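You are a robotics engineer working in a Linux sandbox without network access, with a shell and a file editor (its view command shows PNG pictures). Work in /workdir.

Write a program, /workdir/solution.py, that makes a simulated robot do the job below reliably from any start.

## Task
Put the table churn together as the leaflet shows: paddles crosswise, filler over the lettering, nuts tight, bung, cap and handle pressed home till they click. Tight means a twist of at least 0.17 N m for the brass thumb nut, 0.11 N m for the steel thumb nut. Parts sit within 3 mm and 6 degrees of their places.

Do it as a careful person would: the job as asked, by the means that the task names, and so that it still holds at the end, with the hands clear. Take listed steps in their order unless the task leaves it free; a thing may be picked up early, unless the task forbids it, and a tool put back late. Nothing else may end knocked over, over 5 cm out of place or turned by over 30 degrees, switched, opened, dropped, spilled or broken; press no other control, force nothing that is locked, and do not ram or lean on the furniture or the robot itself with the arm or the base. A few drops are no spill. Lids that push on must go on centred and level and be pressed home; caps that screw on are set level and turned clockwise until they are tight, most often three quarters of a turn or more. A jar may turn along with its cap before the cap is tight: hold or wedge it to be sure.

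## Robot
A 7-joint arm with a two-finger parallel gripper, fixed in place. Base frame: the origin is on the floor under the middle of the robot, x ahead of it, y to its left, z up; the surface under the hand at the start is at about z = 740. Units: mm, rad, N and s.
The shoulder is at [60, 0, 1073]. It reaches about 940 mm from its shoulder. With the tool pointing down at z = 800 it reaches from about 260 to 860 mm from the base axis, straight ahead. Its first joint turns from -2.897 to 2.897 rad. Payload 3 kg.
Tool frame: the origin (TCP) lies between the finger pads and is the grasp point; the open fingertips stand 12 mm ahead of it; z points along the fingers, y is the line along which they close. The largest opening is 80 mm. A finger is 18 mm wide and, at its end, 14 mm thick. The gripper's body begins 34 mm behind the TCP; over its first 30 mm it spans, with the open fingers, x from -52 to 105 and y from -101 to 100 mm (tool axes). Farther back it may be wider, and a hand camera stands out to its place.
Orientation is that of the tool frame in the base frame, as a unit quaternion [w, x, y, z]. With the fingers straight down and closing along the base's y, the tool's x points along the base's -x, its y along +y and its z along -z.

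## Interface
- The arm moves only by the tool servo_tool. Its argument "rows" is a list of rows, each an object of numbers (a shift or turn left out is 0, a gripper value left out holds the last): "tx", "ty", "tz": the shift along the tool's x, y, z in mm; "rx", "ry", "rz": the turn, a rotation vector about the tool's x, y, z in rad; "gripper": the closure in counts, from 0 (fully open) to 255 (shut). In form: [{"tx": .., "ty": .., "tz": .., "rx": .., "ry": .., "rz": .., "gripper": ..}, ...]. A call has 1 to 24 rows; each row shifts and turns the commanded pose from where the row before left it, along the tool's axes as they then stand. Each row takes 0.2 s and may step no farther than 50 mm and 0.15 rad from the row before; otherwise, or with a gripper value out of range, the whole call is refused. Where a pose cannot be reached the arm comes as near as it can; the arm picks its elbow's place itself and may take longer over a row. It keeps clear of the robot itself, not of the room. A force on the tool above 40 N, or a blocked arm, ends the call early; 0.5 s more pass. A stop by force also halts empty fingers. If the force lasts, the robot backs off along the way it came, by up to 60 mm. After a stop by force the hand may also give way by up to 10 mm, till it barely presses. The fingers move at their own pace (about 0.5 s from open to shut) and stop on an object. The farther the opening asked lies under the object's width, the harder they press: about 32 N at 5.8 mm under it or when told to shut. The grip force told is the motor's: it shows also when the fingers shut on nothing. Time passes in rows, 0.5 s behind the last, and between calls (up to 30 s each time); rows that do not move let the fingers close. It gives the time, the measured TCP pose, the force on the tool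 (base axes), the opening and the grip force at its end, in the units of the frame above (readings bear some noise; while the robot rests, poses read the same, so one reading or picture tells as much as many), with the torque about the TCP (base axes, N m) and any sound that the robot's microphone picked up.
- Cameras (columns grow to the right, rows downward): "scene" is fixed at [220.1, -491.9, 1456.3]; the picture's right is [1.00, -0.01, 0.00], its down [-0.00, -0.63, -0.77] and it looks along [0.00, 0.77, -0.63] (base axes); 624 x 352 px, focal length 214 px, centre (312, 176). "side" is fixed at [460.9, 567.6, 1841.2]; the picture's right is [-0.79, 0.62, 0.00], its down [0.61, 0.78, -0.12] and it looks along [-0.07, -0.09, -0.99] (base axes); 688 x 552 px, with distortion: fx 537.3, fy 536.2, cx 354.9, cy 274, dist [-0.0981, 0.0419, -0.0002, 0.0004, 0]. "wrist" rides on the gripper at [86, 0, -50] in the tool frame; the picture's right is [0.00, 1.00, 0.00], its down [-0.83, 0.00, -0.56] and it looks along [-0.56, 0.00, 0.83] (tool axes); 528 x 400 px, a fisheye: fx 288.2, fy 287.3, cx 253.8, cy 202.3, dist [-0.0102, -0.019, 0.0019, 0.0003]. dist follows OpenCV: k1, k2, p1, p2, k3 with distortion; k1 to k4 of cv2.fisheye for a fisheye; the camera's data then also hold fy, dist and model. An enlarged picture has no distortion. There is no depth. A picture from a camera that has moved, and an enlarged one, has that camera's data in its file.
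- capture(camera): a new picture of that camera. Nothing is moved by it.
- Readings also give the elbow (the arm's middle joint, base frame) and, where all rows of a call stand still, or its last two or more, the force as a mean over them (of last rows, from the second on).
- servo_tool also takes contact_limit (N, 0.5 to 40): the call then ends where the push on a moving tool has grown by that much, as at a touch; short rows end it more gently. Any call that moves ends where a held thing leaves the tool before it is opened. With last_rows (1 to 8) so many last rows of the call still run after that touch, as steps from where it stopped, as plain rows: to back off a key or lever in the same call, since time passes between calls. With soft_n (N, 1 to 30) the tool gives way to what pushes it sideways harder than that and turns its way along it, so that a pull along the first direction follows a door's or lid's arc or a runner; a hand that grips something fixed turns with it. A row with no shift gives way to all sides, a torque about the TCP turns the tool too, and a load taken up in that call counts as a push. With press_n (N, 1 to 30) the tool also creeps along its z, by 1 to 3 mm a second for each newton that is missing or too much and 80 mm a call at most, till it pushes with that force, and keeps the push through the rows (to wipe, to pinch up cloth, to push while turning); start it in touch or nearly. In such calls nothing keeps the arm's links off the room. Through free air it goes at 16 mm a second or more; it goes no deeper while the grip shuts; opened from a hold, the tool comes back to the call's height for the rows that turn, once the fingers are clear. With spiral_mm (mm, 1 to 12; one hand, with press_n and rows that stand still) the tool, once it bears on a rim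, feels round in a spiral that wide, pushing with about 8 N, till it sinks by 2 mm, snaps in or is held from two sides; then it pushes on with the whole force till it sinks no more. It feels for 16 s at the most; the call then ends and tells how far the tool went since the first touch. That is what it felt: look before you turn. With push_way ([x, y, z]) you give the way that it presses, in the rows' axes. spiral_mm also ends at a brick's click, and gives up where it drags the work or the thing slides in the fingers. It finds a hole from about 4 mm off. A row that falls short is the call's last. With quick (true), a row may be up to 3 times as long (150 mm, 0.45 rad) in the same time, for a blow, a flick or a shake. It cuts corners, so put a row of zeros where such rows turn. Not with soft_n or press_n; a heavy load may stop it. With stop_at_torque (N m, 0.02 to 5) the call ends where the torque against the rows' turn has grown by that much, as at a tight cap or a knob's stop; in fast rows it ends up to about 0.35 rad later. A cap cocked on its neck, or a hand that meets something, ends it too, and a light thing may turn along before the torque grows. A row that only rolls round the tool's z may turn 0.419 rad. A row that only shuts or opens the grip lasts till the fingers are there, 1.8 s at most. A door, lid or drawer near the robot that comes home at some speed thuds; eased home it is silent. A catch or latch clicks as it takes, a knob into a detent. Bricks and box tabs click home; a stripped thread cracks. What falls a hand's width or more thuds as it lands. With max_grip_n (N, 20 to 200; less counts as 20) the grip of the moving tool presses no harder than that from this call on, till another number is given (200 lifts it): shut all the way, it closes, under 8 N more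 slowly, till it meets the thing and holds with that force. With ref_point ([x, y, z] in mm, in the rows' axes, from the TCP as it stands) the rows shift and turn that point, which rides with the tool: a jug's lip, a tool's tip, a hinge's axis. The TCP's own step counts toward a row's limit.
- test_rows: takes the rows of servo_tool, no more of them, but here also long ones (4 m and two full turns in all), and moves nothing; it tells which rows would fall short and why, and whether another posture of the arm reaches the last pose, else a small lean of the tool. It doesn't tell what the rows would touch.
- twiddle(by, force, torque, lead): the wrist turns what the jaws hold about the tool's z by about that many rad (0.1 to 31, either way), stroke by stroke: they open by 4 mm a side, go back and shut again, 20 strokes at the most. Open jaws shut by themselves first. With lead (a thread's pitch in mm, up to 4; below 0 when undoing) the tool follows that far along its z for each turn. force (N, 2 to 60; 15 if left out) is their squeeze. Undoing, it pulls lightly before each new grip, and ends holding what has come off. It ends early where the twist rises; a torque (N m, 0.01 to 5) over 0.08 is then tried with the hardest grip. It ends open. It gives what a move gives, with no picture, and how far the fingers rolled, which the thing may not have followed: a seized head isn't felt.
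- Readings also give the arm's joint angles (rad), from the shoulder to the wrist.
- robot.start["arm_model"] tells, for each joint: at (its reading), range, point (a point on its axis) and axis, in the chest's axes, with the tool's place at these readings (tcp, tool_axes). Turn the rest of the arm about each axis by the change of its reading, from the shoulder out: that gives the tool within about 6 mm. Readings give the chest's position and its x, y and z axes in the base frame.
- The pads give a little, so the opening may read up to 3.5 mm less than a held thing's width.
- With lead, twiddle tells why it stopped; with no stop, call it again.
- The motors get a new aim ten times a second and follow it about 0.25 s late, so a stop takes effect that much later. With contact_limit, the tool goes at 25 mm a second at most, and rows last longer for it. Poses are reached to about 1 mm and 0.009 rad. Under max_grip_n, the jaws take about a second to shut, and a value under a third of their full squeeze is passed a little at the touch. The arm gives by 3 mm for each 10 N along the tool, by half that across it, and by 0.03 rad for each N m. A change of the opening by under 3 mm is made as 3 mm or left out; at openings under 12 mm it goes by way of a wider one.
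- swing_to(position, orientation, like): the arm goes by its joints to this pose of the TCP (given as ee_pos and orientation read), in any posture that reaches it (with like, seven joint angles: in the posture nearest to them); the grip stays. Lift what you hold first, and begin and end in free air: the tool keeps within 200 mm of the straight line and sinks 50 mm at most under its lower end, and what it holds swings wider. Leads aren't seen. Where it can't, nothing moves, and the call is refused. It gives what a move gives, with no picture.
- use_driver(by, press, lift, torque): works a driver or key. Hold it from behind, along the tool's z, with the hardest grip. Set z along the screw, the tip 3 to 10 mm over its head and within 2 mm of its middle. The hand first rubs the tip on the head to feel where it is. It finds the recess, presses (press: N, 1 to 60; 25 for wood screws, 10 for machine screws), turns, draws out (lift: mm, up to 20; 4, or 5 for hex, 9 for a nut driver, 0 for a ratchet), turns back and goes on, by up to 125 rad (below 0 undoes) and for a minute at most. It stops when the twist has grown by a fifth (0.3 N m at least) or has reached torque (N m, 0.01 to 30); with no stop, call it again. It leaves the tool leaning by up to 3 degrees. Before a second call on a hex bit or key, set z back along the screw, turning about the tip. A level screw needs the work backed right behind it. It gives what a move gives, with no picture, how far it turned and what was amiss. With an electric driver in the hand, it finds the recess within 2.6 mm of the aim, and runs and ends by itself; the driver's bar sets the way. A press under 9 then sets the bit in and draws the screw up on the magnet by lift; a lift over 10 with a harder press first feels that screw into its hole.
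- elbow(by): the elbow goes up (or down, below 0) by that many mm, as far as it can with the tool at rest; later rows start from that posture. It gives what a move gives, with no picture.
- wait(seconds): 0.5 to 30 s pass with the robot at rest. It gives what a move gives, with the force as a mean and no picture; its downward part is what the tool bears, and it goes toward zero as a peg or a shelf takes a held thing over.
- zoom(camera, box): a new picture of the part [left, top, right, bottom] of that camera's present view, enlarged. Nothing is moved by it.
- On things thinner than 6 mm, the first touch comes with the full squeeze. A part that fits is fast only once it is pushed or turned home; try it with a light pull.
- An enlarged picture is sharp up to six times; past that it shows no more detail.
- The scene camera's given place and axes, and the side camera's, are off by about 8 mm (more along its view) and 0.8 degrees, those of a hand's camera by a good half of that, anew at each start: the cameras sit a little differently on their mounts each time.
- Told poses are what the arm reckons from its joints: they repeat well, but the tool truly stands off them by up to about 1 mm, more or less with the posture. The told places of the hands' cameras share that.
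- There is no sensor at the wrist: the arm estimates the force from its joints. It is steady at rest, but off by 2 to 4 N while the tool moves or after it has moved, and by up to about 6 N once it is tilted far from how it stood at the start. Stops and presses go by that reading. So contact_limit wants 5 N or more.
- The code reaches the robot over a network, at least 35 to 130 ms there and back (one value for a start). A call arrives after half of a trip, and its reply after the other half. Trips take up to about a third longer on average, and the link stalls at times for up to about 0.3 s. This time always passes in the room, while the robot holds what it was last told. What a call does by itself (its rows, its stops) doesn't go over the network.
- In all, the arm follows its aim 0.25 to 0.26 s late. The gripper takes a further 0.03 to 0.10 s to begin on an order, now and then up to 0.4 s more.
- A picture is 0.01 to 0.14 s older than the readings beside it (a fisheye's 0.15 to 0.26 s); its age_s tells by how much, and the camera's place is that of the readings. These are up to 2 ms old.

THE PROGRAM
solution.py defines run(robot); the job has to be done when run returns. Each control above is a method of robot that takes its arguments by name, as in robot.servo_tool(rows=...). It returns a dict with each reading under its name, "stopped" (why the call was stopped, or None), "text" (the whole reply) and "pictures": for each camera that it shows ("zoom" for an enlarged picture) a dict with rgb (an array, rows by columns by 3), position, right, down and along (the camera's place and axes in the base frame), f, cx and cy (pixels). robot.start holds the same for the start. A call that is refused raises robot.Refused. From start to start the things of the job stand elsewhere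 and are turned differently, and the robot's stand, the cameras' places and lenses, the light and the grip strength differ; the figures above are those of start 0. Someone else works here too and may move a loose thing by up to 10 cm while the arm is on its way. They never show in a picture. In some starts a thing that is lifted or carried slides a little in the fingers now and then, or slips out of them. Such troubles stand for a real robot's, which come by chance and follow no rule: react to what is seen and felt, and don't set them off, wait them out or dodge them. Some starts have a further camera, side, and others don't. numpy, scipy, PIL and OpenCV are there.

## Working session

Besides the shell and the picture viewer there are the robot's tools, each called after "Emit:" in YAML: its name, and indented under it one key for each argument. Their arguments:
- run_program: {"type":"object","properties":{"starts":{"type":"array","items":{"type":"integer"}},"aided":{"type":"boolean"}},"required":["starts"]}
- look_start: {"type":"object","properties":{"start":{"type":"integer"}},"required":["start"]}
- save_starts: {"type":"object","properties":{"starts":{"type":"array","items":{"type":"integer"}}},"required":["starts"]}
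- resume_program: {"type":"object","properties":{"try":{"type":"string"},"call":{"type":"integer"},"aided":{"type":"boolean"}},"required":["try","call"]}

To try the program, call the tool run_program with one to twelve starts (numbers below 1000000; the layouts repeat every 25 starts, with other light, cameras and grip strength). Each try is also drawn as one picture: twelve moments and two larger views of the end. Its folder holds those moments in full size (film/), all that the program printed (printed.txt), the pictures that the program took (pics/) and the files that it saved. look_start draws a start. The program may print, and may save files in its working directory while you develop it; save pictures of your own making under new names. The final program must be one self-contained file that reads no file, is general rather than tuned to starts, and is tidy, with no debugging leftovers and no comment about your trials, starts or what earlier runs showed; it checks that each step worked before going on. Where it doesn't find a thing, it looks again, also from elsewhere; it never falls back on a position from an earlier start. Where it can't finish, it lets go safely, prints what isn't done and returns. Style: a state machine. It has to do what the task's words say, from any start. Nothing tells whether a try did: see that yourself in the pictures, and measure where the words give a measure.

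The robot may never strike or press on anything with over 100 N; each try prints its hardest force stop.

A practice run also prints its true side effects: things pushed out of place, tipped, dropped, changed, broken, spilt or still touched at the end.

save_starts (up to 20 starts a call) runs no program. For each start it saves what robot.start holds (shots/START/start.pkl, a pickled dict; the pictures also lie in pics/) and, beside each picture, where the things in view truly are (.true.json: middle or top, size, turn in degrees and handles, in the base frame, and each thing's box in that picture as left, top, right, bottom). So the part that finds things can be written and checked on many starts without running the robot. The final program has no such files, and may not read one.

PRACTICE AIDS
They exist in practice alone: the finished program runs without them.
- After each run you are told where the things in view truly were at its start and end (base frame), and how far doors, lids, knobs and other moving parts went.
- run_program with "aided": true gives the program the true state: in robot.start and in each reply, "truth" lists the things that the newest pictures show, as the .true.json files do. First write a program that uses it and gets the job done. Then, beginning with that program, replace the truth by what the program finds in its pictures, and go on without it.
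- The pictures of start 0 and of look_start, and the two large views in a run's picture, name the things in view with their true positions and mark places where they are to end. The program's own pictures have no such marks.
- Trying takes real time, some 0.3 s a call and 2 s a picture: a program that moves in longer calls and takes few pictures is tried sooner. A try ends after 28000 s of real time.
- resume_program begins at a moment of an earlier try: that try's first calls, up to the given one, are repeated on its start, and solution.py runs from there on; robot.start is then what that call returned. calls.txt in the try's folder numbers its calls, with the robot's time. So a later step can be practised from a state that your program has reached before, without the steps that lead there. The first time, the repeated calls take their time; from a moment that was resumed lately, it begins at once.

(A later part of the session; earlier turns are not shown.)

```bash
cd /workdir/src; cat p5_table.py p2_vision.py
```

```text
# ---------------------------------------------------------------- what lies on the table

def tints(colours, white):
    """Red over green, green over blue and lightness, as logarithms against the table's colour."""
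    red, green, blue = np.moveaxis(np.log((colours + 8) / (white + 8)), -1, 0)
    return np.stack([red - green, green - blue, green], -1)


def table_white(views):
    pixels = np.vstack([cv2.blur(view.image, (5, 5))[:320:6, ::6].reshape(-1, 3) for view in views])
    return np.median(pixels[pixels[:, 2] > np.percentile(pixels[:, 2], 65)], 0)


def disc(radius):
    return cv2.getStructuringElement(cv2.MORPH_ELLIPSE, (2 * radius + 1,) * 2)


def bare_table(view, white):
    """The mask of the pixels that show the bare table."""
    tint = tints(cv2.GaussianBlur(view.image, (0, 0), 1.0), white)
    slope = np.hypot(*np.gradient(tint[..., 2]))
    marked = (np.hypot(tint[..., 0], tint[..., 1]) > 0.15) | (tint[..., 2] < -0.9) | (slope > 0.035)
    height, width = marked.shape
    coarse = np.stack(np.meshgrid(np.arange(2, width, 4), np.arange(2, height, 4)), -1)
    open_view = view.shows(view.on_level(coarse, TABLE).reshape(-1, 3), margin=0).reshape(coarse.shape[:2])
    open_view = cv2.resize(cv2.erode(np.uint8(open_view), disc(3)), (width, height), interpolation=cv2.INTER_NEAREST)
    plain = open_view & (1 - cv2.morphologyEx(np.uint8(marked), cv2.MORPH_CLOSE, disc(3)))
    _, labels, stats, _ = cv2.connectedComponentsWithStats(plain, connectivity=4)
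    return np.uint8(plain & (stats[labels, cv2.CC_STAT_AREA] > 7000))


class TableMap:
    """A grid over the table: what no view showed bare is covered, till a known thing explains it."""
    CELL, HALF = 2.0, 1100.0

    def __init__(self, views, white):
        bare = np.zeros((int(2 * self.HALF / self.CELL),) * 2, np.uint8)
        for view in views:
            corners = np.float32([(0, 0), (1, 0), (1, 1), (0, 1)]) * np.float32(view.image.shape[1::-1])
            warp = cv2.getPerspectiveTransform(corners, np.float32(self.cells(view.on_level(corners, TABLE + 9))))
            bare |= cv2.warpPerspective(bare_table(view, white), warp, bare.shape, flags=cv2.INTER_NEAREST)
        _, labels = cv2.connectedComponents(bare, connectivity=4)
        self.covered = np.uint8(labels != np.bincount(labels[bare > 0], minlength=2).argmax())

    def cells(self, points):
        return (points[..., :2] - SHOULDER[:2] + self.HALF) / self.CELL

    def cover(self, points, grid=None):
        """Whether the table is covered at each of the points."""
        cells = np.clip(np.round(self.cells(points)).astype(int), 0, len(self.covered) - 1)
        return (self.covered if grid is None else grid)[cells[..., 1], cells[..., 0]] > 0

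    def patches(self, at_edges=False):
        """The points of each covered patch in reach that is small enough to be a part; at_edges adds bumps on larger ones."""
        covered = cv2.morphologyEx(self.covered, cv2.MORPH_OPEN, disc(1))
        if at_edges:
            covered = cv2.morphologyEx(covered & ~cv2.morphologyEx(covered, cv2.MORPH_OPEN, disc(38)), cv2.MORPH_OPEN, disc(3))
        _, labels, stats, _ = cv2.connectedComponentsWithStats(covered, connectivity=4)
        areas, patches = stats[:, cv2.CC_STAT_AREA] * self.CELL ** 2, []
        for label in np.flatnonzero((70 < areas) & (areas < 45000)):
            flat = np.argwhere(labels == label)[:, ::-1] * self.CELL - self.HALF + SHOULDER[:2]
            patches.append(np.c_[flat, np.full(len(flat), TABLE)])
        return sorted((p for p in patches if 250 < distance_out(p.mean(0)) < 960), key=lambda p: bearing(p[0]))

    def explain(self, thing):
        hull = cv2.convexHull(np.round(self.cells(thing.cloud)).astype(np.int32))
        cv2.fillConvexPoly(self.covered, hull, 0)
        cv2.polylines(self.covered, [hull], True, 0, 7)

    def scenery(self):
        """Points over whatever else stands on the table, taken to rise steeply from its front edge."""
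        distances = spaced(300, 1080, 7)
        points = np.array([place_at(a, distances[:, None]) for a in spaced(-np.pi, np.pi, 0.018)])
        grid = self.covered
        for operation, radius in ((cv2.MORPH_OPEN, 2), (cv2.MORPH_CLOSE, 12), (cv2.MORPH_OPEN, 6)):
            grid = cv2.morphologyEx(grid, operation, disc(radius))
        covered = self.cover(points, grid)
        depth = distances - np.maximum.accumulate(np.where(covered, -np.inf, distances), axis=1)
        top = points[covered & (depth < 280)] + np.minimum(10 + 1.4 * depth[covered & (depth < 280)], 270)[:, None] * Z
        return np.vstack([top, points[covered & (depth < 10)] + 5 * Z])


def footprint(thing):
    """The table's cells under a thing."""
    cells = np.unique(np.round(thing.cloud[:, :2] / TableMap.CELL), axis=0)
    return np.c_[cells * TableMap.CELL, np.full(len(cells), TABLE)]


def tint_match(view, kind, frame, white):
    """From 0 to 1: how well the colour at that pose suits the kind."""
    points = apply(frame, kind.shape.patch)
    points = points[view.shows(points)]
    if len(points) < 6:
        return 0.0
    tint = tints(np.median(view.colours(view.project(points)[None])[0], 0), white)
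    return np.exp(-0.5 * np.linalg.norm((tint - kind.tint) / (0.25, 0.3, 0.9)) ** 2)


def lettering(view, frame, others):
    """The share of blue on the crock's wall at its -y side, or None if the view doesn't face that."""
    ways = np.array([heading(a - QUARTER) for a in spaced(-0.55, 0.55, 0.015)])
    points = apply(frame, np.vstack([63.2 * ways + z * Z for z in spaced(18, 62, 1)]))
    shown = view.shows(points, [(CROCK.shape, frame), *others])
    if shown.mean() < 0.5 or unit(view.camera[:3, 3] - points.mean(0)) @ frame[:3, 1] > -0.25:
        return None
    colours = view.colours(view.project(points[shown])[None])[0]
    return np.mean(tints(colours, np.median(colours, 0))[:, :2].sum(1) < -0.3)


def on_table(kind, frame):
    """The pose raised or lowered till the part touches the table."""
    return shifted(frame, (TABLE - apply(frame, kind.shape.cloud)[:, 2].min()) * Z)


def resting_poses(kind, place, pitch, roll):
    """The part in that attitude, turned all ways, with its middle over the place."""
    frame = turn(Y, pitch) @ turn(Z, roll)
    frame = on_table(kind, shifted(frame, -apply(frame, kind.shape.middle)))
    count = max(24, round(np.ptp(kind.shape.cloud, axis=0).max() * (0.6 if kind.symmetry < 2 else 1.2)))
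    return [standing(place * (1, 1, 0), a) @ frame for a in (kind.turns(count) if pitch in (0, np.pi) else around(count))]


def freedom(kind, frame):
    """How far a fit may shift and turn a part that rests on the table."""
    if abs(frame[2, 2]) < 0.99:
        return FREE, FREE, 1.0, 0.05, 0.05, 0.3
    return FREE, FREE, 0.5, FIXED, FIXED, 1.0 if kind.symmetry else FIXED


def locate_part(views, kind, starts, reach, spread, others):
    """Like locate, and then tells the part's pose from those that look nearly the same."""
    best = locate(views, kind.shape, starts, reach, spread, others)
    rivals = [locate(views, kind.shape, [best[0] @ change], min(reach, 4), spread, others, count=2) for change in kind.likeness]
    return max([best, *rivals], key=lambda item: item[1])


def recognise(view, kind, patch, white, others, fallen):
    """The best pose of that kind within the patch, and how well edges and colour bear it out."""
    reach = 7 + np.sqrt(max(len(patch) * TableMap.CELL ** 2 - 1.5 * kind.area, 0.003 * kind.area))
    attitudes = [(0, 0), *kind.falls] if fallen or kind is HANDLE else [(0, 0)]
    starts = [resting_poses(kind, patch.mean(0), *attitude) for attitude in attitudes[kind is SPINDLE:]]
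    frame, agreed = max((locate_part([view], kind, poses, reach, freedom(kind, poses[0]), others) for poses in starts),
                        key=lambda item: item[1], default=(None, 0.0))
    return frame, agreed and agreed * (0.6 + 0.4 * tint_match(view, kind, frame, white))


# ---------------------------------------------------------------- pictures and fitting

FREE, FIXED = 1e3, 1e-4
SURE = 0.42     # the agreement from which a fit is believed
ON_TABLE = (FREE, FREE, 0.3, FIXED, FIXED, 1.0)


class View:
    """An enlarged wrist picture with the tool's pose; the mount is shared and refined in place."""

    def __init__(self, picture, tool, opening, mount, load=None):
        self.image = picture['rgb'].astype(np.float32)
        self.focal, self.centre = picture['f'], np.array([picture['cx'], picture['cy']]) - 0.5
        self.tool, self.mount, self.hand = tool, mount, hand_shape(round(opening, 1))
        self.blinds = [(self.hand, tool)] + ([(load[0], tool @ load[1])] if load else [])
        self._maps = {}

    @property
    def camera(self):
        return self.tool @ self.mount

    def project(self, points):
        seen = apply(inverse(self.camera), points)
        return seen[..., :2] / np.maximum(seen[..., 2:], 1.0) * self.focal + self.centre

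    def on_level(self, pixels, z):
        flat = (np.asarray(pixels, float) - self.centre) / self.focal
        ways = np.concatenate([flat, np.ones_like(flat[..., :1])], -1) @ self.camera[:3, :3].T
        return self.camera[:3, 3] + ways * (z - self.camera[2, 3]) / ways[..., 2:]

    def scale(self, point):
        """Pixels to the millimetre at that point."""
        return self.focal / max(apply(inverse(self.camera), point)[2], 1.0)

    def shows(self, points, others=(), margin=4):
        pixels, eye = self.project(points), self.camera[:3, 3]
        shown = ((pixels > margin) & (pixels < np.array(self.image.shape[1::-1]) - margin)).all(1)
        for shape, frame in [*self.blinds, *others]:
            shown &= ~shape.hides(apply(inverse(frame), points), apply(inverse(frame), eye), 0.3)
        return shown

    def colours(self, pixels):
        pixels = np.atleast_3d(pixels.T).T.astype(np.float32)
        return cv2.remap(self.image, pixels[..., 0], pixels[..., 1], cv2.INTER_LINEAR, borderMode=cv2.BORDER_REPLICATE)

    def edges(self, shape, frame, others=()):
        """The shape's visible edge points in the base frame, their pixels and their normals there."""
        eye = apply(inverse(frame), self.camera[:3, 3])
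        local, tangents = shape.edges(eye)
        points = apply(frame, local)
        shown = shape is self.hand or self.shows(points, others) & ~shape.hides(local, eye, -0.15)
        points, tangents = points[shown].reshape(-1, 3), tangents[shown].reshape(-1, 3) @ frame[:3, :3].T
        pixels = self.project(points)
        along = unit(self.project(points + 0.1 * tangents) - pixels)
        return points, pixels, along[:, ::-1] * (-1, 1)

    def nearest_edges(self, pixels, normals, radius):
        """How far along each normal the picture's likeliest edge lies, and its strength from 0 to 1."""
        steps = np.arange(-np.ceil(radius) - 2, np.ceil(radius) + 2.1, 0.5)
        across, along = pixels[:, None] + normals[:, None] * steps[:, None], normals[:, None, ::-1] * (1, -1)
        profile = sum(self.colours(across + offset * along) for offset in (-2, -1, 0, 1, 2)) / 5
        slope = 2 * np.linalg.norm(gaussian_filter1d(profile, 1.6, axis=1, order=1), axis=2)
        before, here, after = slope[:, :-2], slope[:, 1:-1], slope[:, 2:]
        strength = ((here >= before) & (here > after) & (here > 1.5)) * here / (here + 5)
        best = (strength * np.exp(-1.4 * (steps[1:-1] / radius) ** 2)).argmax(1)
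        before, here, after, strength = (a[np.arange(len(best)), best] for a in (before, here, after, strength))
        return steps[1:-1][best] + np.clip(0.25 * (before - after) / (before - 2 * here + after - 1e-6), -0.5, 0.5), strength

    def edge_maps(self, slack):
        """For twelve directions of the normal: the strongest such edge within slack pixels."""
        if slack not in self._maps:
            smooth = cv2.GaussianBlur(self.image, (0, 0), 0.9)
            gx, gy = (cv2.Sobel(smooth, cv2.CV_32F, a, 1 - a, scale=1 / 8) for a in (1, 0))
            cos, sin = (gx * gx - gy * gy).sum(2), 2 * (gx * gy).sum(2)
            power = np.hypot(cos, sin) + 1e-6
            strength = power / (power + 25)
            disc = cv2.getStructuringElement(cv2.MORPH_ELLIPSE, (2 * slack + 1,) * 2)
            maps = [strength * np.maximum((cos * np.cos(a) + sin * np.sin(a)) / power, 0) ** 3 for a in around(12)]
            self._maps[slack] = np.array([cv2.blur(cv2.dilate(m.astype(np.float32), disc), (slack + 1 | 1,) * 2) for m in maps])
        return self._maps[slack]

    def equations(self, shape, frame, others, radius, pivot):
        """Rows that tie a small shift and turn of the shape, in the pivot's axes, to the edges found."""
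        points, pixels, normals = self.edges(shape, frame, others)
        if len(points) < 8:
            return np.zeros((0, 6)), np.zeros(0), np.zeros(0), 1.0
        offsets, strength = self.nearest_edges(pixels, normals, radius)
        seen = apply(inverse(self.camera), points)
        pull = np.c_[normals, -(normals * seen[:, :2]).sum(1) / seen[:, 2]] * self.focal / seen[:, 2:]
        pull = pull @ self.camera[:3, :3].T @ pivot[:3, :3]
        rows = np.c_[pull, np.cross(apply(inverse(pivot), points), pull)]
        return rows, offsets, strength, np.hypot(0.45, 0.08 * self.scale(points.mean(0)))


def solve(blocks, error, spread, radius):
    """The robust least-squares step for blocks of edge equations and a prior of that spread."""
    prior = 1 / np.asarray(spread, float) ** 2
    step = np.zeros(len(prior))
    for _ in range(5):
        matrix, vector = np.diag(prior), -prior * error
        for rows, offsets, strength, noise in blocks:
            weight = strength / (1 + ((offsets - rows @ step) / max(noise, radius / 4)) ** 2) / noise ** 2
            weight = weight * min(1, 60 / max(len(rows), 1))
            matrix, vector = matrix + (rows.T * weight) @ rows, vector + (rows.T * weight) @ offsets
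        step = np.linalg.solve(matrix, vector)
    return step


def nudge(pivot, step):
    return pivot @ pose(step[:3], rotation(step[3:])) @ inverse(pivot)


def departure(frame, prior, pivot):
    change = inverse(pivot) @ frame @ inverse(prior) @ pivot
    return np.r_[change[:3, 3], rotation_vector(change[:3, :3])]


def agreement(blocks):
    """The share of a model's edges that the pictures bear out."""
    hits = [strength * np.exp(-0.5 * (offsets / (1.6 * noise)) ** 2) for _, offsets, strength, noise in blocks]
    return sum(h.sum() for h in hits) / max(sum(map(len, hits)), 25)


def fit(views, shape, frame, spread, others=(), pivot=None, prior=None, radii=(6, 4, 3, 2)):
    """Refines a pose; spread tells how far it may shift and turn from the prior in the pivot's axes."""
    prior = frame if prior is None else prior
    pivot = pose(prior[:3, 3]) if pivot is None else pivot
    for radius in radii:
        blocks = [view.equations(shape, frame, others, radius, pivot) for view in views]
        frame = rigid(nudge(pivot, solve(blocks, departure(frame, prior, pivot), spread, radius)) @ frame)
    return frame, agreement([view.equations(shape, frame, others, 3, pivot) for view in views])


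def search(view, shape, starts, reach, ways, others, count, cells=12):
    """The likeliest poses among the starts, each shifted by up to reach along the two ways."""
    scale = view.scale(apply(starts[0], shape.middle))
    pitch = max(min(reach / cells, 3.0), 1.5 / scale)
    maps = view.edge_maps(int(np.clip(round(0.6 * pitch * scale), 1, 8)))
    line = pitch * np.arange(-round(reach / pitch), round(reach / pitch) + 1)
    shifts = np.stack(np.meshgrid(line, line), -1).reshape(-1, 2) @ np.array(ways)
    found = []
    for start in starts:
        points, _, normals = view.edges(shape, start, others)
        if len(points) < 8:
            continue
        every = len(points) // 160 + 1
        bins = np.round(np.arctan2(normals[::every, 1], normals[::every, 0]) * 12 / np.pi).astype(int) % 12
        pixels = np.round(view.project(points[::every] + shifts[:, None])).astype(int)
        pixels = np.clip(pixels, 0, np.array(maps.shape[:0:-1]) - 1)
        scores = maps[bins, pixels[..., 1], pixels[..., 0]].mean(1)
        for _ in range(2):
            best = scores.argmax()
            found.append((scores[best], shifted(start, shifts[best])))
            scores[np.linalg.norm(shifts - shifts[best], axis=1) < 2.5 * pitch] = -1
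    return [frame for _, frame in sorted(found, key=lambda item: -item[0])[:count]]


def locate(views, shape, starts, reach, spread=ON_TABLE, others=(), ways=(X, Y), count=3, **options):
    """Searches the first view, fits in all of them and gives the best pose with its agreement."""
    guesses = search(views[0], shape, starts, reach, ways, others, count)
    fits = [fit(views, shape, guess, spread, others, **options) for guess in guesses]
    return max(fits, key=lambda item: item[1], default=(starts[0], 0.0))


def pad_view(views):
    """From pictures of one framing: the dark finger pads alone, with all that is lighter wiped out."""
    view = copy.copy(views[0])
    lightest = np.max([v.image for v in views], 0).mean(2, keepdims=True)
    view.image, view._maps = np.minimum(lightest, 0.75 * np.median(lightest)).repeat(3, 2), {}
    return view


def calibrate_on_pads(view):
    """Shifts the camera's mount till the finger pads show where they are."""
    starts = [shifted(view.tool, depth * view.camera[:3, 2]) for depth in spaced(-14, 14, 2)]
    hand, agreed = locate([view], view.hand, starts, 12, (FREE,) * 3 + (FIXED,) * 3, (), view.camera[:3, :2].T, 6, radii=(3, 2, 2))
    if agreed > SURE:
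        view.mount[:3, 3] -= apply(inverse(view.tool), hand[:3, 3])
    return agreed > SURE


def calibrate(views, pads, shape, frame):
    """Refines the camera's mount from views of one standing thing and of the finger pads."""
    mount, first, start = pads.mount, pads.mount.copy(), frame
    spread = (4, 4, 4, 0.015, 0.015, 0.015, FREE, FREE, 1.0, 0.002, 0.002, 1.0)
    for radius in (12, 9, 6, 4, 3, 2, 2):
        blocks, pivot = [], pose(start[:3, 3])
        for view in views:
            rows, *rest = view.equations(shape, frame, (), radius, pivot)
            blocks.append((np.c_[-view.equations(shape, frame, (), radius, view.camera)[0], rows], *rest))
        rows, *rest = pads.equations(pads.hand, pads.tool, (), min(radius, 4), pads.camera)
        blocks += [(np.c_[-rows, 0 * rows], *rest)] * 3
        step = solve(blocks, np.r_[departure(mount, first, first), departure(frame, start, pivot)], spread, radius)
        mount[:] = mount @ pose(step[:3], rotation(step[3:6]))
        frame = nudge(pivot, step[6:]) @ frame
    return frame, agreement(blocks[:len(views)])
```

```bash
cd /workdir/src; cat p1_shapes.py; cat ../dev/dbg.py ../dev/drop.py ../dev/ed.py
```

```text
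# ---------------------------------------------------------------- shapes

@dataclass
class Block:
    """A box along the shape's axes, with the bores that go through it."""
    x: tuple
    y: tuple
    z: tuple
    bores: tuple = ()

    def crossing(self, start, way, grow):
        low, high = np.array([self.x, self.y, self.z], float).T
        a, b = (low - grow - start) / way, (high + grow - start) / way
        return np.minimum(a, b).max(1), np.maximum(a, b).min(1)

    def points(self):
        sides = [spaced(*side, 5) for side in (self.x, self.y, self.z)]
        return np.stack(np.meshgrid(*sides), -1).reshape(-1, 3)


@dataclass
class Round:
    """An upright cylinder, with the bores that go through it."""
    radius: float
    z: tuple
    x: float = 0.0
    y: float = 0.0
    bores: tuple = ()

    def crossing(self, start, way, grow):
        offset, flat = start[:, :2] - (self.x, self.y), way[:, :2]
        speed = (flat ** 2).sum(1)
        middle = -(offset * flat).sum(1) / speed
        half = np.sqrt(np.maximum(middle ** 2 - ((offset ** 2).sum(1) - (self.radius + grow) ** 2) / speed, 0))
        a, b = (self.z[0] - grow - start[:, 2]) / way[:, 2], (self.z[1] + grow - start[:, 2]) / way[:, 2]
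        return np.maximum(middle - half, np.minimum(a, b)), np.minimum(middle + half, np.maximum(a, b))

    def points(self):
        inner = max([b.radius for b in self.bores if isinstance(b, Round) and b.x == b.y == 0], default=0)
        return np.array([(self.x + r * np.cos(a), self.y + r * np.sin(a), z)
                         for r in spaced(inner, self.radius, 8) for a in around(int(1.6 * r) + 6)
                         for z in spaced(*self.z, 8)])


class Shape:
    """A thing's creases and curved skins, which show as edges, and the solids that fill it."""

    def __init__(self, pitch, *solids):
        self.pitch, self.solids, self.skins = pitch, solids, []
        self.creases, self.tangents = np.zeros((0, 3)), np.zeros((0, 3))
        self.cloud = np.vstack([solid.points() for solid in solids])
        self.low, self.high = self.cloud.min(0), self.cloud.max(0)
        self.middle = (self.low + self.high) / 2
        body = solids[0].points()
        radius = (body[:, 0].max() + max(body[:, 0].max() / 2, np.hypot(*body[:, :2].T).min())) / 2
        self.patch = np.array([radius * heading(a) + (body[:, 2].max() - 1) * Z for a in around(24)])

    def _add(self, points, tangents):
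        self.creases = np.vstack([self.creases, points])
        self.tangents = np.vstack([self.tangents, np.broadcast_to(tangents, points.shape)])

    def ring(self, radius, z, x=0.0, y=0.0, plane=(X, Y)):
        angles = around(max(16, int(2 * np.pi * radius / self.pitch)))[:, None]
        cos, sin = np.cos(angles), np.sin(angles)
        self._add((x, y, z) + radius * (cos * plane[0] + sin * plane[1]), cos * plane[1] - sin * plane[0])

    def line(self, *corners):
        for a, b in zip(np.array(corners[:-1], float), np.array(corners[1:], float)):
            count = max(2, round(np.linalg.norm(b - a) / self.pitch))
            self._add(a + (np.arange(count)[:, None] + 1) / (count + 1) * (b - a), unit(b - a))

    def square(self, half, z):
        self.line(*[(a * half, b * half, z) for a, b in ((1, 1), (-1, 1), (-1, -1), (1, -1), (1, 1))])

    def skin(self, *profile, x=0.0, y=0.0):
        """A smooth surface of revolution through the (radius, z) points, which run upward."""
        rows = []
        for a, b in zip(np.array(profile[:-1], float), np.array(profile[1:], float)):
            count, way = max(1, round(np.linalg.norm(b - a) / self.pitch)), unit(b - a)
            rows += [(*(a + (i + 1) / count * (b - a)), way[1], -way[0]) for i in range(count)]
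        radius, z, outward, upward = np.array(rows).T[:, :, None, None]
        ways = np.array([heading(a) for a in around(int(np.clip(2 * np.pi * radius.max() / self.pitch, 48, 96)))])
        self.skins.append(((x, y, 0) + radius * ways + z * Z, outward * ways + upward * Z))

    def edges(self, eye):
        """Points and tangents of the creases and of the skins' outlines as seen from the eye."""
        points, tangents = [self.creases], [self.tangents]
        for places, normals in self.skins:
            facing = (unit(eye - places) * normals).sum(2)
            flank, crest = np.zeros((2, *facing.shape), bool)
            for step in (1, -1):
                beside = np.roll(facing, step, 1)
                flank |= (facing * beside < 0) & (abs(facing) <= abs(beside))
            crest[:-1] = facing[:-1] * facing[1:] < 0
            points += [places[flank], places[crest]]
            tangents += [unit(np.cross(normals[flank], eye - places[flank])), unit(np.cross(normals[crest], Z))]
        return np.vstack(points), np.vstack(tangents)

    def hides(self, points, eye, grow):
        """Which of the points this shape, grown by so much, hides from the eye."""
        way = unit(eye - points) + 1e-9
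        far = np.linalg.norm(eye - points, axis=1)
        hidden = np.zeros(len(points), bool)
        for solid in self.solids:
            enter, leave = solid.crossing(points, way, grow)
            enter, leave = np.maximum(enter, 0), np.minimum(leave, far)
            length = leave - enter
            for bore in solid.bores:
                a, b = bore.crossing(points, way, -grow)
                length -= np.maximum(np.minimum(b, leave) - np.maximum(a, enter), 0)
            hidden |= length > 0.01
        return hidden


THROUGH = (-50, 200)
SQUARE_BORE = Block((-5.4, 5.4), (-5.4, 5.4), THROUGH)
STUD_X, STUD_TOP, RIM, BEARING_TOP = 78.0, 128.0, 98.2, 25.8
SPINDLE_LENGTH, FLANGE = 152.0, (18.5, 21.5)
BAR_TOP, LUG_TOP, DISC_TOP, FILLER_Y, POST_Y, POST_BOSS, POST_TOP = 21.7, 11.6, 7.6, -37.2, 46.0, 22.0, 53.0
WHEEL_HUB, CRANK_X, CRANK_BOSS, CRANK_TOP = 19.7, 27.6, 24.0, 40.0


def crock_shape():
    lugs = [Block(x, (-8.8, 8.8), (72, 98.4)) for x in ((-87.6, -62), (62, 87.6))]
    studs = [Round(2.95, (98, STUD_TOP - 0.7), x) for x in (-STUD_X, STUD_X)]
    shape = Shape(4, Round(62.5, (0, RIM), bores=(Round(56, THROUGH),)), Round(12.75, (0, BEARING_TOP)), *lugs, *studs)
    shape.ring(56, RIM)
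    shape.skin((63, 88), (63, 96.4), (62.5, 97.7), (61.2, RIM), (58, RIM))
    shape.skin((63, 4), (63, 66))
    shape.pitch = 2
    shape.ring(12.75, BEARING_TOP)
    for side in (-1, 1):
        shape.line((side * 63, -8.6, 98.3), (side * 87.4, -8.6, 98.3), (side * 87.4, 8.6, 98.3), (side * 63, 8.6, 98.3))
        shape.skin((2.95, 101), (2.95, STUD_TOP - 2), x=side * STUD_X)
        for y in (-8.6, 8.6):
            shape.line((side * 87.4, y, 75), (side * 87.4, y, 97))
    return shape


def spindle_shape():
    shape = Shape(3, Round(4, (0, FLANGE[0])), Round(9.5, FLANGE), Block((-5, 5), (-5, 5), (21, 136)),
                  Block((-3, 3), (-3, 3), (135.5, 140)), Round(3, (139.5, 150.8)), Round(1.8, (150, SPINDLE_LENGTH)))
    corners = ((1, 1), (-1, 1), (-1, -1), (1, -1))
    for a, b in corners:
        shape.line((5 * a, 5 * b, 22), (5 * a, 5 * b, 136))
    shape.pitch = 1.2
    for a, b in corners:
        shape.line((5 * a, 5 * b, 136), (3 * a, 3 * b, 140))
    shape.square(3, 140)
    shape.ring(9.5, FLANGE[1])
    shape.ring(1.8, SPINDLE_LENGTH)
    shape.skin((3, 141), (3, 150.5))
    return shape


def paddle_shape():
    blades = [Block(x, (-3.95, 3.95), (0, 24)) for x in ((-50, -10), (10, 50))]
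    shape = Shape(2, Round(12, (0, 24), bores=(SQUARE_BORE,)), *blades)
    shape.ring(12, 24)
    shape.ring(12, 0)
    for side in (-1, 1):
        for z in (0, 24):
            shape.line((side * 12, -3.95, z), (side * 50, -3.95, z), (side * 50, 3.95, z), (side * 12, 3.95, z))
        for y in (-3.95, 3.95):
            shape.line((side * 50, y, 0), (side * 50, y, 24))
    shape.pitch = 1
    shape.square(5.4, 24)
    shape.square(5.4, 0)
    return shape


def collar_shape():
    shape = Shape(1.2, Round(12.9, (0, 14), bores=(Round(7.5, THROUGH),)))
    shape.skin((12.9, 1), (12.9, 13))
    for z, inward in ((0, 1), (14, -1)):
        shape.ring(12.8, z + 0.3 * inward)
        shape.ring(7.5, z + inward)
    return shape


def lid_shape():
    middle = Round(7.7, THROUGH)
    shape = Shape(4, Round(61.8, (0, DISC_TOP), bores=(middle, Round(11.3, THROUGH, y=FILLER_Y))),
                  Block((-66, 66), (-13, 13), (7, BAR_TOP), (middle,)),
                  Block((-90, -62), (-13, 13), (0, LUG_TOP)), Block((62, 90), (-13, 13), (0, LUG_TOP)),
                  Round(9, (7, POST_BOSS), y=POST_Y), Round(4, (21, 41), y=POST_Y), Round(2.9, (40, POST_TOP), y=POST_Y))
    shape.ring(61.8, DISC_TOP)
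    shape.line(*[(66 * a, 13 * b, BAR_TOP) for a, b in ((1, 1), (-1, 1), (-1, -1), (1, -1), (1, 1))])
    for side in (-1, 1):
        shape.line((-59, 13 * side, DISC_TOP), (59, 13 * side, DISC_TOP))
        shape.line(*[(side * x, y, LUG_TOP) for x, y in ((66, -13), (90, -13), (90, 13), (66, 13))])
    shape.pitch = 1.6
    for side in (-1, 1):
        shape.ring(3.7, LUG_TOP, x=side * STUD_X)
    shape.ring(7.7, BAR_TOP)
    shape.ring(11.3, DISC_TOP, y=FILLER_Y)
    shape.ring(9, POST_BOSS, y=POST_Y)
    shape.ring(9, DISC_TOP, y=POST_Y)
    shape.skin((4, 24), (4, 40), y=POST_Y)
    shape.skin((2.9, 43), (2.9, 52), y=POST_Y)
    return shape


def nut_shape(radius, height):
    shape = Shape(1.0, Round(radius, (3, height), bores=(Round(3.28, THROUGH),)), Round(6.65, (0, 3.5), bores=(Round(4.2, THROUGH),)))
    shape.ring(radius, height)
    shape.ring(radius, 3)
    shape.skin((radius, 3.5), (radius, height - 0.5))
    shape.pitch = 0.6
    for ring in ((3.28, height), (3.28, 0.85), (4.2, 0), (6.65, 0), (7.15, 0.5)):
        shape.ring(*ring)
    return shape


def bung_shape():
    shape = Shape(1.3, Round(13.9, (7.9, 23.4)), Round(9.42, (0, 8.4)))
    shape.ring(14.4, 7.9)
    shape.ring(9.42, 0)
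    shape.skin((14.5, 8.4), (14.5, 22.45), (14.03, 23.53), (12.95, 24), (11.95, 24.01))
    return shape


def pinion_shape():
    shape = Shape(1.0, Round(10.5, (0, 20), bores=(SQUARE_BORE,)), Round(11.5, (0, 7.9), bores=(SQUARE_BORE,)))
    shape.ring(10.5, 20)
    shape.square(5.4, 20)
    shape.square(5.4, 0)
    shape.skin((10.5, 9), (10.5, 19.5))
    for angle in around(12) + np.pi / 12:
        tooth = [(11.5, -1.5, 8), (14.4, -0.95, 8), (14.4, 0.95, 8), (11.5, 1.5, 8)]
        shape.line(*apply(turn(Z, angle), tooth))
    return shape


def cap_shape():
    shape = Shape(1.0, Round(9, (0, 13.6)), Round(4, (13, 16.5)))
    shape.ring(9, 0)
    shape.ring(9, 13.6)
    shape.skin((9, 0.5), (9, 13.1))
    return shape


def wheel_shape():
    spokes = Block((-26, 26), (-3.5, 3.5), (0, 5)), Block((-3.5, 3.5), (-26, 26), (0, 5))
    shape = Shape(1.8, Round(33, (0, 6.5), bores=(Round(25, THROUGH),)), Round(10, (0, WHEEL_HUB)), *spokes,
                  Block((9, 24), (-3.5, 3.5), (0, 13)), Round(6, (0, CRANK_BOSS), CRANK_X),
                  Round(3, (23, CRANK_TOP - 0.8), CRANK_X))
    shape.ring(25, 6.5)
    for angle in around(4)[1:]:
        for y in (-3.5, 3.5):
            shape.line(*apply(turn(Z, angle), [(10, y, 5), (24.5, y, 5)]))
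    shape.pitch = 1.0
    shape.ring(9.7, WHEEL_HUB)
    shape.ring(4.3, WHEEL_HUB)
    shape.ring(5.8, CRANK_BOSS, CRANK_X)
    shape.skin((6, 8), (6, CRANK_BOSS - 1), x=CRANK_X)
    shape.skin((3, CRANK_BOSS + 1), (3, CRANK_TOP - 1.5), x=CRANK_X)
    return shape


def handle_shape():
    shape = Shape(1.2, Round(8, (0, 22)), Round(9.2, (22, 39.5)), Round(10.45, (26.5, 36)), Round(6, (39, 41.5)))
    shape.skin((8, 1), (8, 18), (10.5, 26.5), (10.5, 36), (10.2, 37.6), (9.2, 39.3), (7.4, 40.8), (4.5, 41.7))
    shape.ring(7.8, 0.3)
    shape.ring(8, 18)
    return shape


def holder_shape():
    shape = Shape(3, Block((-30, 30), (-30, 30), (0, 18), (Round(4.5, THROUGH),)))
    shape.square(30, 18)
    shape.square(30, 0)
    return shape


def stud_shape():
    shape = Shape(0.8, Round(2.95, (-16, -0.7)))
    shape.skin((2.95, -14), (2.95, -1.5))
    return shape


@lru_cache(maxsize=None)
def hand_shape(opening):
    """The gripper and its camera in the tool frame, with the edges of the finger pads."""
    blocks = [Block((-22, 22), (-104, 104), (-48, -34)), Block((-33, 33), (-104, 104), (-100, -48))]
    for side in (-1, 1):
        for half, (near, far), z in ((9, (0, 14.5), (-5, 12)), (10, (7, 19), (-15, -5)), (10.5, (12, 27), (-34, -15))):
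            blocks.append(Block((-half, half), tuple(sorted(side * (opening / 2 + y) for y in (near, far))), z))
    shape = Shape(1.0, *blocks)
    for side in (-1, 1):
        face, back = side * opening / 2, side * (opening / 2 + 9.5)
        shape.line((9, back, -4), (9, back, 8))
        shape.line((9, face + side, 9.8), (9, back, 9.8))
        shape.line((-9, face + side * 1.5, -4.8), (-9, back - side * 2, -4.8))
    return shape


# ---- debugging harness (never part of the final program)
import zlib, pickle, sys, time, base64, traceback
KINDS={k.name:k for k in list(globals().values()) if isinstance(k,Kind)}
SHAPES={id(k.shape):n for n,k in KINDS.items()}; SHAPES[id(STUD)]='stud'
NAMES={'churn crock':'crock','churn spindle':'spindle','churn paddle':'paddle','paddle collar':'collar','churn lid':'lid','churn pinion':'pinion','crank wheel':'wheel','brass thumb nut':'brass nut','spindle cap':'cap','steel thumb nut':'steel nut','crank handle':'handle','filler bung':'bung','spindle holder':'spindle holder'}
QUIET=False; T0=time.time()
import builtins, re
LOG=open('log.txt','w'); BRIEF=[]
def print(*a):
    s=' '.join(map(str,a)); LOG.write(s+'\n'); LOG.flush()
    if not s.startswith((' ','==')): BRIEF.append(f'#{SPY.n} '+s.replace('a move was stopped: stopped in row','row').replace('; the commanded pose is now the measured one','')[-900 if 'Trace' in s else 0:][:900 if 'Trace' in s else 110])
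class Spy:
    def __init__(s,robot,n0=0):
        s.r=robot; s.Refused=robot.Refused; s.start=robot.start; s.n=n0; s.truth=[]; s.views={}; s.fits=[]; s.marks=[]; s.q=[]
    def __getattr__(s,name):
        f=getattr(s.r,name)
        def g(**k):
            r=f(**k); s.n+=1
            if 'truth' in r: s.truth=r['truth'] if isinstance(r['truth'],list) else r['truth']['things']
            if 'ee_pos' in r:
                odd={a:b for a,b in k.items() if a!='rows'}; grip=[x['gripper'] for x in k.get('rows',[]) if 'gripper' in x]
                extra={a:b for a,b in r.items() if a not in ('stopped','text','time_s','ee_pos','orientation','wrist_force','moment','grip_width','grasp_force','joint angles','elbow','chest position','chest axes','pictures','truth',"joints allow a turn about the tool's z of") and 'mean' not in a and not a.startswith('stop') and not (name=='elbow' and a.startswith('out of'))}
                s.q.append((s.n,name,r['ee_pos'],r['joint angles'],r['elbow'],r['time_s']))
                if name=='twiddle' and not r['stopped']: return r
                if name=='swing_to': odd={'q':r['joint angles']}
                if name=='elbow': odd={'by':round(k['by']),'q':r['joint angles']}
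                if QUIET is not None and (r['stopped'] or not QUIET) and (odd or grip or r['stopped'] or extra) and not (name=='elbow' or list(odd)==['contact_limit'] and not r['stopped'] and not extra):
                    print(f'   #{s.n} {name} {odd or ""} {grip or ""} p={r["ee_pos"]} F={r["wrist_force"]} M={r["moment"]} w={r["grip_width"]} {extra or ""} {(r["stopped"] or "").replace("the force on the tool changed by as much as was asked; the commanded pose now lies on the row's line, as far along as the tool got","TOUCH")[:300]}')
            return r
        return g
def brief(T): return f'{T[:3,3].round(2)} yaw {np.degrees(yaw_of(T)):.1f} tilt {np.degrees(tilt_of(T)):.1f}'
def name_of(shape): return SHAPES.get(id(shape),'other')
def overlay(view,shape,T,others,text,name):
    im=np.uint8(view.image).copy(); P,uv,n=view.edges(shape,T,others)
    if len(P):
        off,st=view.nearest_edges(uv,n,3)
        for p,o,s in zip(uv,off,st): cv2.circle(im,tuple(np.int32(p*16)),16,(0,90,255) if abs(o)<1.5 and s>.3 else (255,0,255),-1,cv2.LINE_AA,4)
    cv2.putText(im,text,(4,20),0,.6,(0,0,0),4); cv2.putText(im,text,(4,20),0,.6,(255,255,0),1); cv2.imwrite(name,im[...,::-1],[cv2.IMWRITE_JPEG_QUALITY,85])
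_look,_locate=Arm.look,locate
def look_(self,points=None,load=None):
    v=_look(self,points,load); v.n=SPY.n; v.truth=SPY.truth
    SPY.views[v.n]=dict(f=v.focal,c=v.centre,tool=v.tool,w=self.opening,truth=SPY.truth,mount=v.mount.copy(),load=load and (name_of(load[0]),load[1])); return v
Arm.look=look_
LOUD=[True]
def locate(views,shape,starts,reach,spread=ON_TABLE,others=(),*a,**k):
    t=time.process_time(); T,s=_locate(views,shape,starts,reach,spread,others,*a,**k)
    if LOUD[0] and not isinstance(views[0].n,str):
        print(f'   fit#{views[0].n} {name_of(shape)} {s:.2f} {brief(T)} ({time.process_time()-t:.1f}s)')
        SPY.fits.append(dict(views=[v.n for v in views],shape=name_of(shape),starts=starts,reach=reach,spread=spread,others=[(name_of(x),y) for x,y in others],a=a,k=k,T=T,s=s,mount=views[0].mount.copy()))
        for v in views[:2]: overlay(v,shape,T,others,f'{v.n} {name_of(shape)} {s:.2f}',f'f{v.n:04d}_{name_of(shape).split()[0]}.jpg')
    return T,s
_held=Job.measure_held
def held_(self,*a):
    was=self.held; ok=_held(self,*a); print('   held',ok,brief(DOWN@self.held),'rot',rotation_vector((self.held@inverse(was))[:3,:3]).round(3),'moved',(self.held[:3,3]-was[:3,3]).round(2)); return ok
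Job.measure_held=held_
_insert,_inspect,_calibrate=Job.insert,Job.inspect,calibrate
def insert_(self,last):
    try: _insert(self,last)
    finally: print('   proud',(self.arm.tool[:3,3]-last[:3,3]).round(1))
def inspect_(self,thing,yaw):
    F=_inspect(self,thing,yaw); E=None if F is None else inverse(thing.frame)@F
    print('   check',thing.kind.name,'NONE' if F is None else brief(E)); return F
def calibrate(views,pads,shape,frame):
    r=_calibrate(views,pads,shape,frame); print('   calib',round(r[1],2),pads.mount[:3,3].round(2),r[0][:3,3].round(1)); return r
Job.insert,Job.inspect=insert_,inspect_
_rec=recognise
def recognise(view,kind,patch,white,others,*a):
    LOUD[0]=False; t=time.process_time(); T,s=_rec(view,kind,patch,white,others,*a); LOUD[0]=True
    if T is None: return T,s
    P=apply(T,kind.shape.patch); tint=tints(np.median(view.colours(view.project(P)[None])[0],0),white)
    for e in REC.values():
        if e[0] is not view: e[0]._maps={}
    REC.setdefault(view.n,[view,len(patch)*4,patch.mean(0),[]])[3].append((s,kind,T,tint,time.process_time()-t)); return T,s
REC={}
_ident=Job.identify
def ident_(self,*a):
    REC.clear(); _ident(self,*a)
    for n,(v,A,c,L) in REC.items():
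        L.sort(key=lambda x:-x[0]); tr=[t for t in v.truth if t['name'] in NAMES]; tr=min(tr,key=lambda t:np.linalg.norm(c[:2]-t['centre'][:2])) if tr else None
        if self.surveys>1 or L[0][0]<.5 or len(L)>1 and L[1][0]>L[0][0]-.15 or tr and NAMES[tr['name']]!=L[0][1].name: print(f'   patch#{n} A={A} {c[:2].round()}',tr and (tr['name'],round(np.linalg.norm(c[:2]-tr['centre'][:2]))),L[0][3].round(2),' '.join(f'{k.name}={s:.2f}/t{tilt_of(T):.1f}' for s,k,T,*_ in L[:3]),f'{sum(x[4] for x in L):.1f}s')
        overlay(v,L[0][1].shape,L[0][2],(),f'{n} {L[0][1].name} {L[0][0]:.2f}',f'p{n:04d}.jpg')
    REC.clear(); cv2.imwrite(f'map{SPY.n:04d}.png',255-255*self.table.covered[::-1])
Job.identify=ident_
def freeze(job):
    d={k:v for k,v in job.__dict__.items() if k not in ('arm','things','part','pads','table','scenery')}
    d['grasp']=job.grasp and (job.grasp.tool,job.grasp.width,job.grasp.cost)
    d['tablez']=None if job.table is None else zlib.compress(job.table.covered.tobytes())
    return dict(d=d,things=[(t.kind.name,t.frame.tolist(),t.mounted) for t in job.things],part=job.things.index(job.part) if job.part in job.things else None,mount=job.arm.mount.tolist(),told=job.arm.told_mount.tolist(),tool=job.arm.tool.tolist(),opening=job.arm.opening,lens={k:(v if k!='rgb' else None) for k,v in job.arm.lens.items()})
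def thaw(robot,st):
    job=Job.__new__(Job); arm=job.arm=Arm.__new__(Arm); arm.robot=robot; arm.lens=dict(st['lens'],rgb=np.zeros((400,528,3))); arm.mount=np.array(st['mount']); arm.told_mount=np.array(st['told']); arm.tool=np.array(st['tool']); arm.opening=st['opening']; arm.reply={'joint angles':[0]*7}; arm.clicks=0
    job.landing=None; job.surveys=1; job.moves=0; job.calibrated=True; job.__dict__.update(st['d']); job.things=[Thing(KINDS[n],np.array(f),m) for n,f,m in st['things']]; job.part=None if st['part'] is None else job.things[st['part']]
    job.grasp=job.grasp and Grasp(*job.grasp)
    job.pads=None; job.table=None; job.scenery=np.zeros((0,3))
    if job.__dict__.pop('tablez'):
        job.table=TableMap.__new__(TableMap); job.table.covered=np.frombuffer(zlib.decompress(st['d']['tablez']),np.uint8).reshape(1100,1100).copy(); job.scenery=job.table.scenery()
    return job
def truth_frame(t):
    kind=KINDS[NAMES[t['name']]]; c=np.array(t['centre']); yaw=np.radians(t['yaw'])
    if kind is HANDLE: F=standing(c,yaw)@turn(Y,-np.radians(t['tilt'])); return shifted(F,-21*F[:3,2])
    return standing((c[0],c[1],744.5 if kind is SPINDLE else TABLE),yaw)
def cheat_survey(self):
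    seen={}
    for cam in ('side','scene'):
        SPY.capture(camera=cam)
        for t in SPY.truth: seen[(t['name'],tuple(t['centre']))]=t
    self.things=[Thing(KINDS[NAMES[t['name']]],truth_frame(t),t['name']=='churn crock') for t in seen.values() if t['name'] in NAMES]
    return State.STUDY_CROCK
def wrap_state(name):
    f=getattr(Job,name)
    def g(self):
        (name in ('next_step','find') or print(f'== {name} [{self.step.name}] call {SPY.n} t={SPY.q[-1][5] if SPY.q else 0:.0f} wall={time.time()-T0:.0f}')); SPY.marks.append(dict(n=SPY.n,state=name,step=self.index,blob=pickle.dumps(freeze(self))))
        if STOP and (self.index,name)==STOP or time.time()-T0>LIMIT: return State.END
        return f(self)
    setattr(Job,name,g)
RESUME=None; STOP=None; LIMIT=4200
def run(robot):
    global SPY
    for s in State:
        if hasattr(Job,s.name.lower()): wrap_state(s.name.lower())
    try:
        if RESUME:
            n,state,blob=RESUME; SPY=Spy(robot,n); job=thaw(SPY,pickle.loads(base64.b64decode(blob))); job.run(State[state.upper()])
        else:
            SPY=Spy(robot); job=Job(SPY); job.run()
    except Exception: print(traceback.format_exc()[-1500:])
    builtins.print('\n'.join(BRIEF[-8:]),f'wall={time.time()-T0:.0f} rss={__import__("resource").getrusage(0).ru_maxrss//1024}')
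    pickle.dump(dict(views=SPY.views,fits=SPY.fits,marks=SPY.marks,q=SPY.q),open('log.pkl','wb'))
# ---- practice only: lets each part fall once, to exercise the recovery
_pick=Job.pick; DROPPED=set(); LIMIT=9000; SKIP=()
def pick_(self):
    state=_pick(self)
    if state is State.MOUNT and self.index not in DROPPED and self.index not in SKIP:
        DROPPED.add(self.index); arm=self.arm; rng=np.random.default_rng(int(abs(self.part.place[0])*7)+self.index)
        lean=rng.uniform(-.4,.4)*(.4 if self.part.kind in (LID,WHEEL,SPINDLE) else 1)
        arm.move(drawn_in(shifted(arm.tool,rng.uniform(20,160)*Z),EASY_STRETCH),rest=1)
        arm.move(drawn_in(arm.tool@turn(Y,lean),FULL_STRETCH),rest=1); arm.grip(OPEN)
        print(f'   dropped from {arm.tool[:3,3].round()} lean {lean:.2f}')
        raise Trouble('DROP')
    return state
Job.pick=pick_
def sub(f,a,b):
    f=f if '/' in f else __import__('glob').glob(f'/workdir/src/{f}_*.py')[0]
    s=open(f).read(); assert s.count(a)==1,(f,s.count(a),a); open(f,'w').write(s.replace(a,b))
def between(f,a,b,new):
    f=f if '/' in f else __import__('glob').glob(f'/workdir/src/{f}_*.py')[0]
    s=open(f).read(); assert s.count(a)==1,(f,s.count(a),a); i=s.index(a); j=s.index(b,i+1) if b else len(s); open(f,'w').write(s[:i]+new+s[j:])
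```

```bash
cd /workdir/dev; ls; cat real.py falls.py views.py; ls ../runs | tail -30; cp -r ../src src_bak4
```

```text
base0.py
build.py
cheat.py
corr5.npy
corr5_bak.npy
dbg.py
drop.py
e1.py
e2.py
e3.py
e4.py
e5.py
e6.py
e7.py
e8.py
ed.py
falls.py
lay.py
lib.py
lint.py
m1.py
m10.py
m11.py
m2.py
m3.py
m4.py
m5.py
m6.py
m7.py
m8.py
m9.py
meas_lib.py
mount0.npy
mount_009_start0.npy
mount_009_start8.npy
plan.py
qs.py
real.py
src_bak1
src_bak2
src_bak3
t1.py
t2.py
t3.py
t4.py
t5.py
t_lean.py
t_post.py
tu1.py
tu2.py
tune.py
views.py
w1.py
w2.py
x1.py
x2.py
x3.py
x4.py
x5.py
x6.py
from lib import *
import zlib
KINDS={k.name:k for k in list(globals().values()) if isinstance(k,Kind)}
def load(run,step=0,state='next_step',k=0):
    run=glob.glob(f'/workdir/runs/{run}*')[0]
    m=[m for m in pickle.load(open(run+'/log.pkl','rb'))['marks'] if (m['step'],m['state'])==(step,state)][k]; st=pickle.loads(m['blob'])
    J=Job.__new__(Job); J.__dict__.update(st['d']); J.things=[Thing(KINDS[n],np.array(f),m) for n,f,m in st['things']]; J.part=None if st['part'] is None else J.things[st['part']]
    arm=J.arm=Arm.__new__(Arm); arm.mount=np.array(st['mount']); arm.tool=np.array(st['tool']); arm.opening=st['opening']
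    J.table=TableMap.__new__(TableMap); J.table.covered=np.frombuffer(zlib.decompress(st['d']['tablez']),np.uint8).reshape(1100,1100).copy(); J.scenery=J.table.scenery(); return J
def dry(J):
    out=[]; ln=lambda t:np.degrees(np.arcsin(-t[2,0])).round()
    for J.index,step in enumerate(STEPS):
        J.moves=0
        for k in range(6):
            t=time.time(); st=J.find(); p=J.part
            if st is State.PICK: break
            if st is State.SHIFT_CHURN:
                try: g,s=J.plan_shift()
                except Trouble: out.append(f'FAIL {step.name} r={distance_out(p.place):.0f}'); break
                carry(J.churn(),pose(s)); out.append(f'SHIFT {step.name} {np.linalg.norm(s):.0f} {time.time()-t:.0f}s'); continue
            g,F=J.grasp,J.landing; tool=F@inverse(p.frame)@g.tool
            out.append(f'{step.name} r={distance_out(p.place):.0f} w{g.width:.0f} {ln(g.tool):.0f}>{ln(tool):.0f} t{tilt_of(F):.1f}')
            p.frame=settled(p.kind,F)
        p.frame=J.seats()[0]; p.mounted=True
        if step.torque:
            for n in J.fellows():
                try:
                    if len(J.stroke(n))<9: out.append(f'stroke {step.name} {len(J.stroke(n))}')
                except Trouble: out.append(f'FAIL stroke {step.name}')
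    return out
def picture(J):
    im=np.dstack([255-120*J.table.covered]*3).astype(np.uint8); M=J.table
    for p in J.scenery: cv2.circle(im,tuple(np.int32(M.cells(p))),1,(int(p[2]-740)%256,0,0),-1)
    for t in J.things:
        for c in np.int32(M.cells(t.cloud)): im[c[1],c[0]]=(0,0,255)
    return im[::-1][:750,400:].copy()
if __name__=='__main__':
    ims=[]
    for r in sys.argv[1:]: J=load(r); ims.append(picture(J)); print(r,dry(J),flush=True)
    save('../pics/m.png',ims,min(len(ims),3))
from real import *
rng=np.random.default_rng(int(sys.argv[2]) if len(sys.argv)>2 else 0)
for i,step in enumerate(STEPS):
    for att in step.kind.falls:
        J=load(sys.argv[1]); J.index=i
        for J.index in range(i):
            p=[t for t in J.things if t.kind is J.step.kind and not t.mounted][0]; p.frame=J.seats()[0]; p.mounted=True
        J.index=i; J.part=p=[t for t in J.things if t.kind is step.kind and not t.mounted][0]
        sp=J.free_spots(); R=resting_poses(p.kind,sp[rng.integers(len(sp))],*att); p.frame=R[rng.integers(len(R))]; out=[]; t=time.time()
        for k in range(5):
            g=J.direct_grasp(p.frame)
            if g: out.append(f'ok {tilt_of(g.tool@DOWN):.1f}'); break
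            r=J.plan_restaging()
            if not r: out.append('FAIL'); break
            g,F=r
            tool=F@inverse(p.frame)@g.tool; ln=lambda t:np.degrees(np.arcsin(-t[2,0])).round()
            out.append(f'w{g.width} {ln(g.tool):.0f}>{ln(tool):.0f} t{tilt_of(F):.2f}'); p.frame=settled(p.kind,F)
        print(step.name,np.round(att,2),out,f'{time.time()-t:.0f}s',flush=True)
from lib import *
KINDS={k.name:k for k in list(globals().values()) if isinstance(k,Kind)}
def runviews(run):
    run=glob.glob(f'/workdir/runs/{run}*')[0]; D=pickle.load(open(run+'/log.pkl','rb'))
    files=sorted(glob.glob(run+'/pics/*_zoom.png'),key=lambda f:int(f.split('/')[-1].split('_')[0]))[-len(D['views']):]
    assert len(files)==len(D['views']),(len(files),len(D['views']))
    class Lazy(dict):
        def __missing__(s,n):
            e=D['views'][n]; f=files[sorted(D['views']).index(n)]
            v=View(dict(rgb=cv2.imread(f)[...,::-1],f=e['f'],cx=e['c'][0]+.5,cy=e['c'][1]+.5),e['tool'],e['w'],e['mount'].copy(),e.get('load') and (KINDS[e['load'][0]].shape,e['load'][1]))
            v.truth=e['truth']; v.n=n; s[n]=v; return v
    return Lazy(),D
def others_of(f): return [(KINDS[n].shape,T) for n,T in f['others']]
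027_start14
027_start15
027_start16
027_start7
027_start8
027_start9
028_start10
028_start15
028_start2
028_start7
028_start8
028_start9
029_start10
029_start17
029_start18
029_start19
029_start2
029_start8
030_start18
030_start20
030_start21
030_start22
030_start23
030_start8
031_start0
031_start1
031_start11
031_start3
031_start4
031_start5
```

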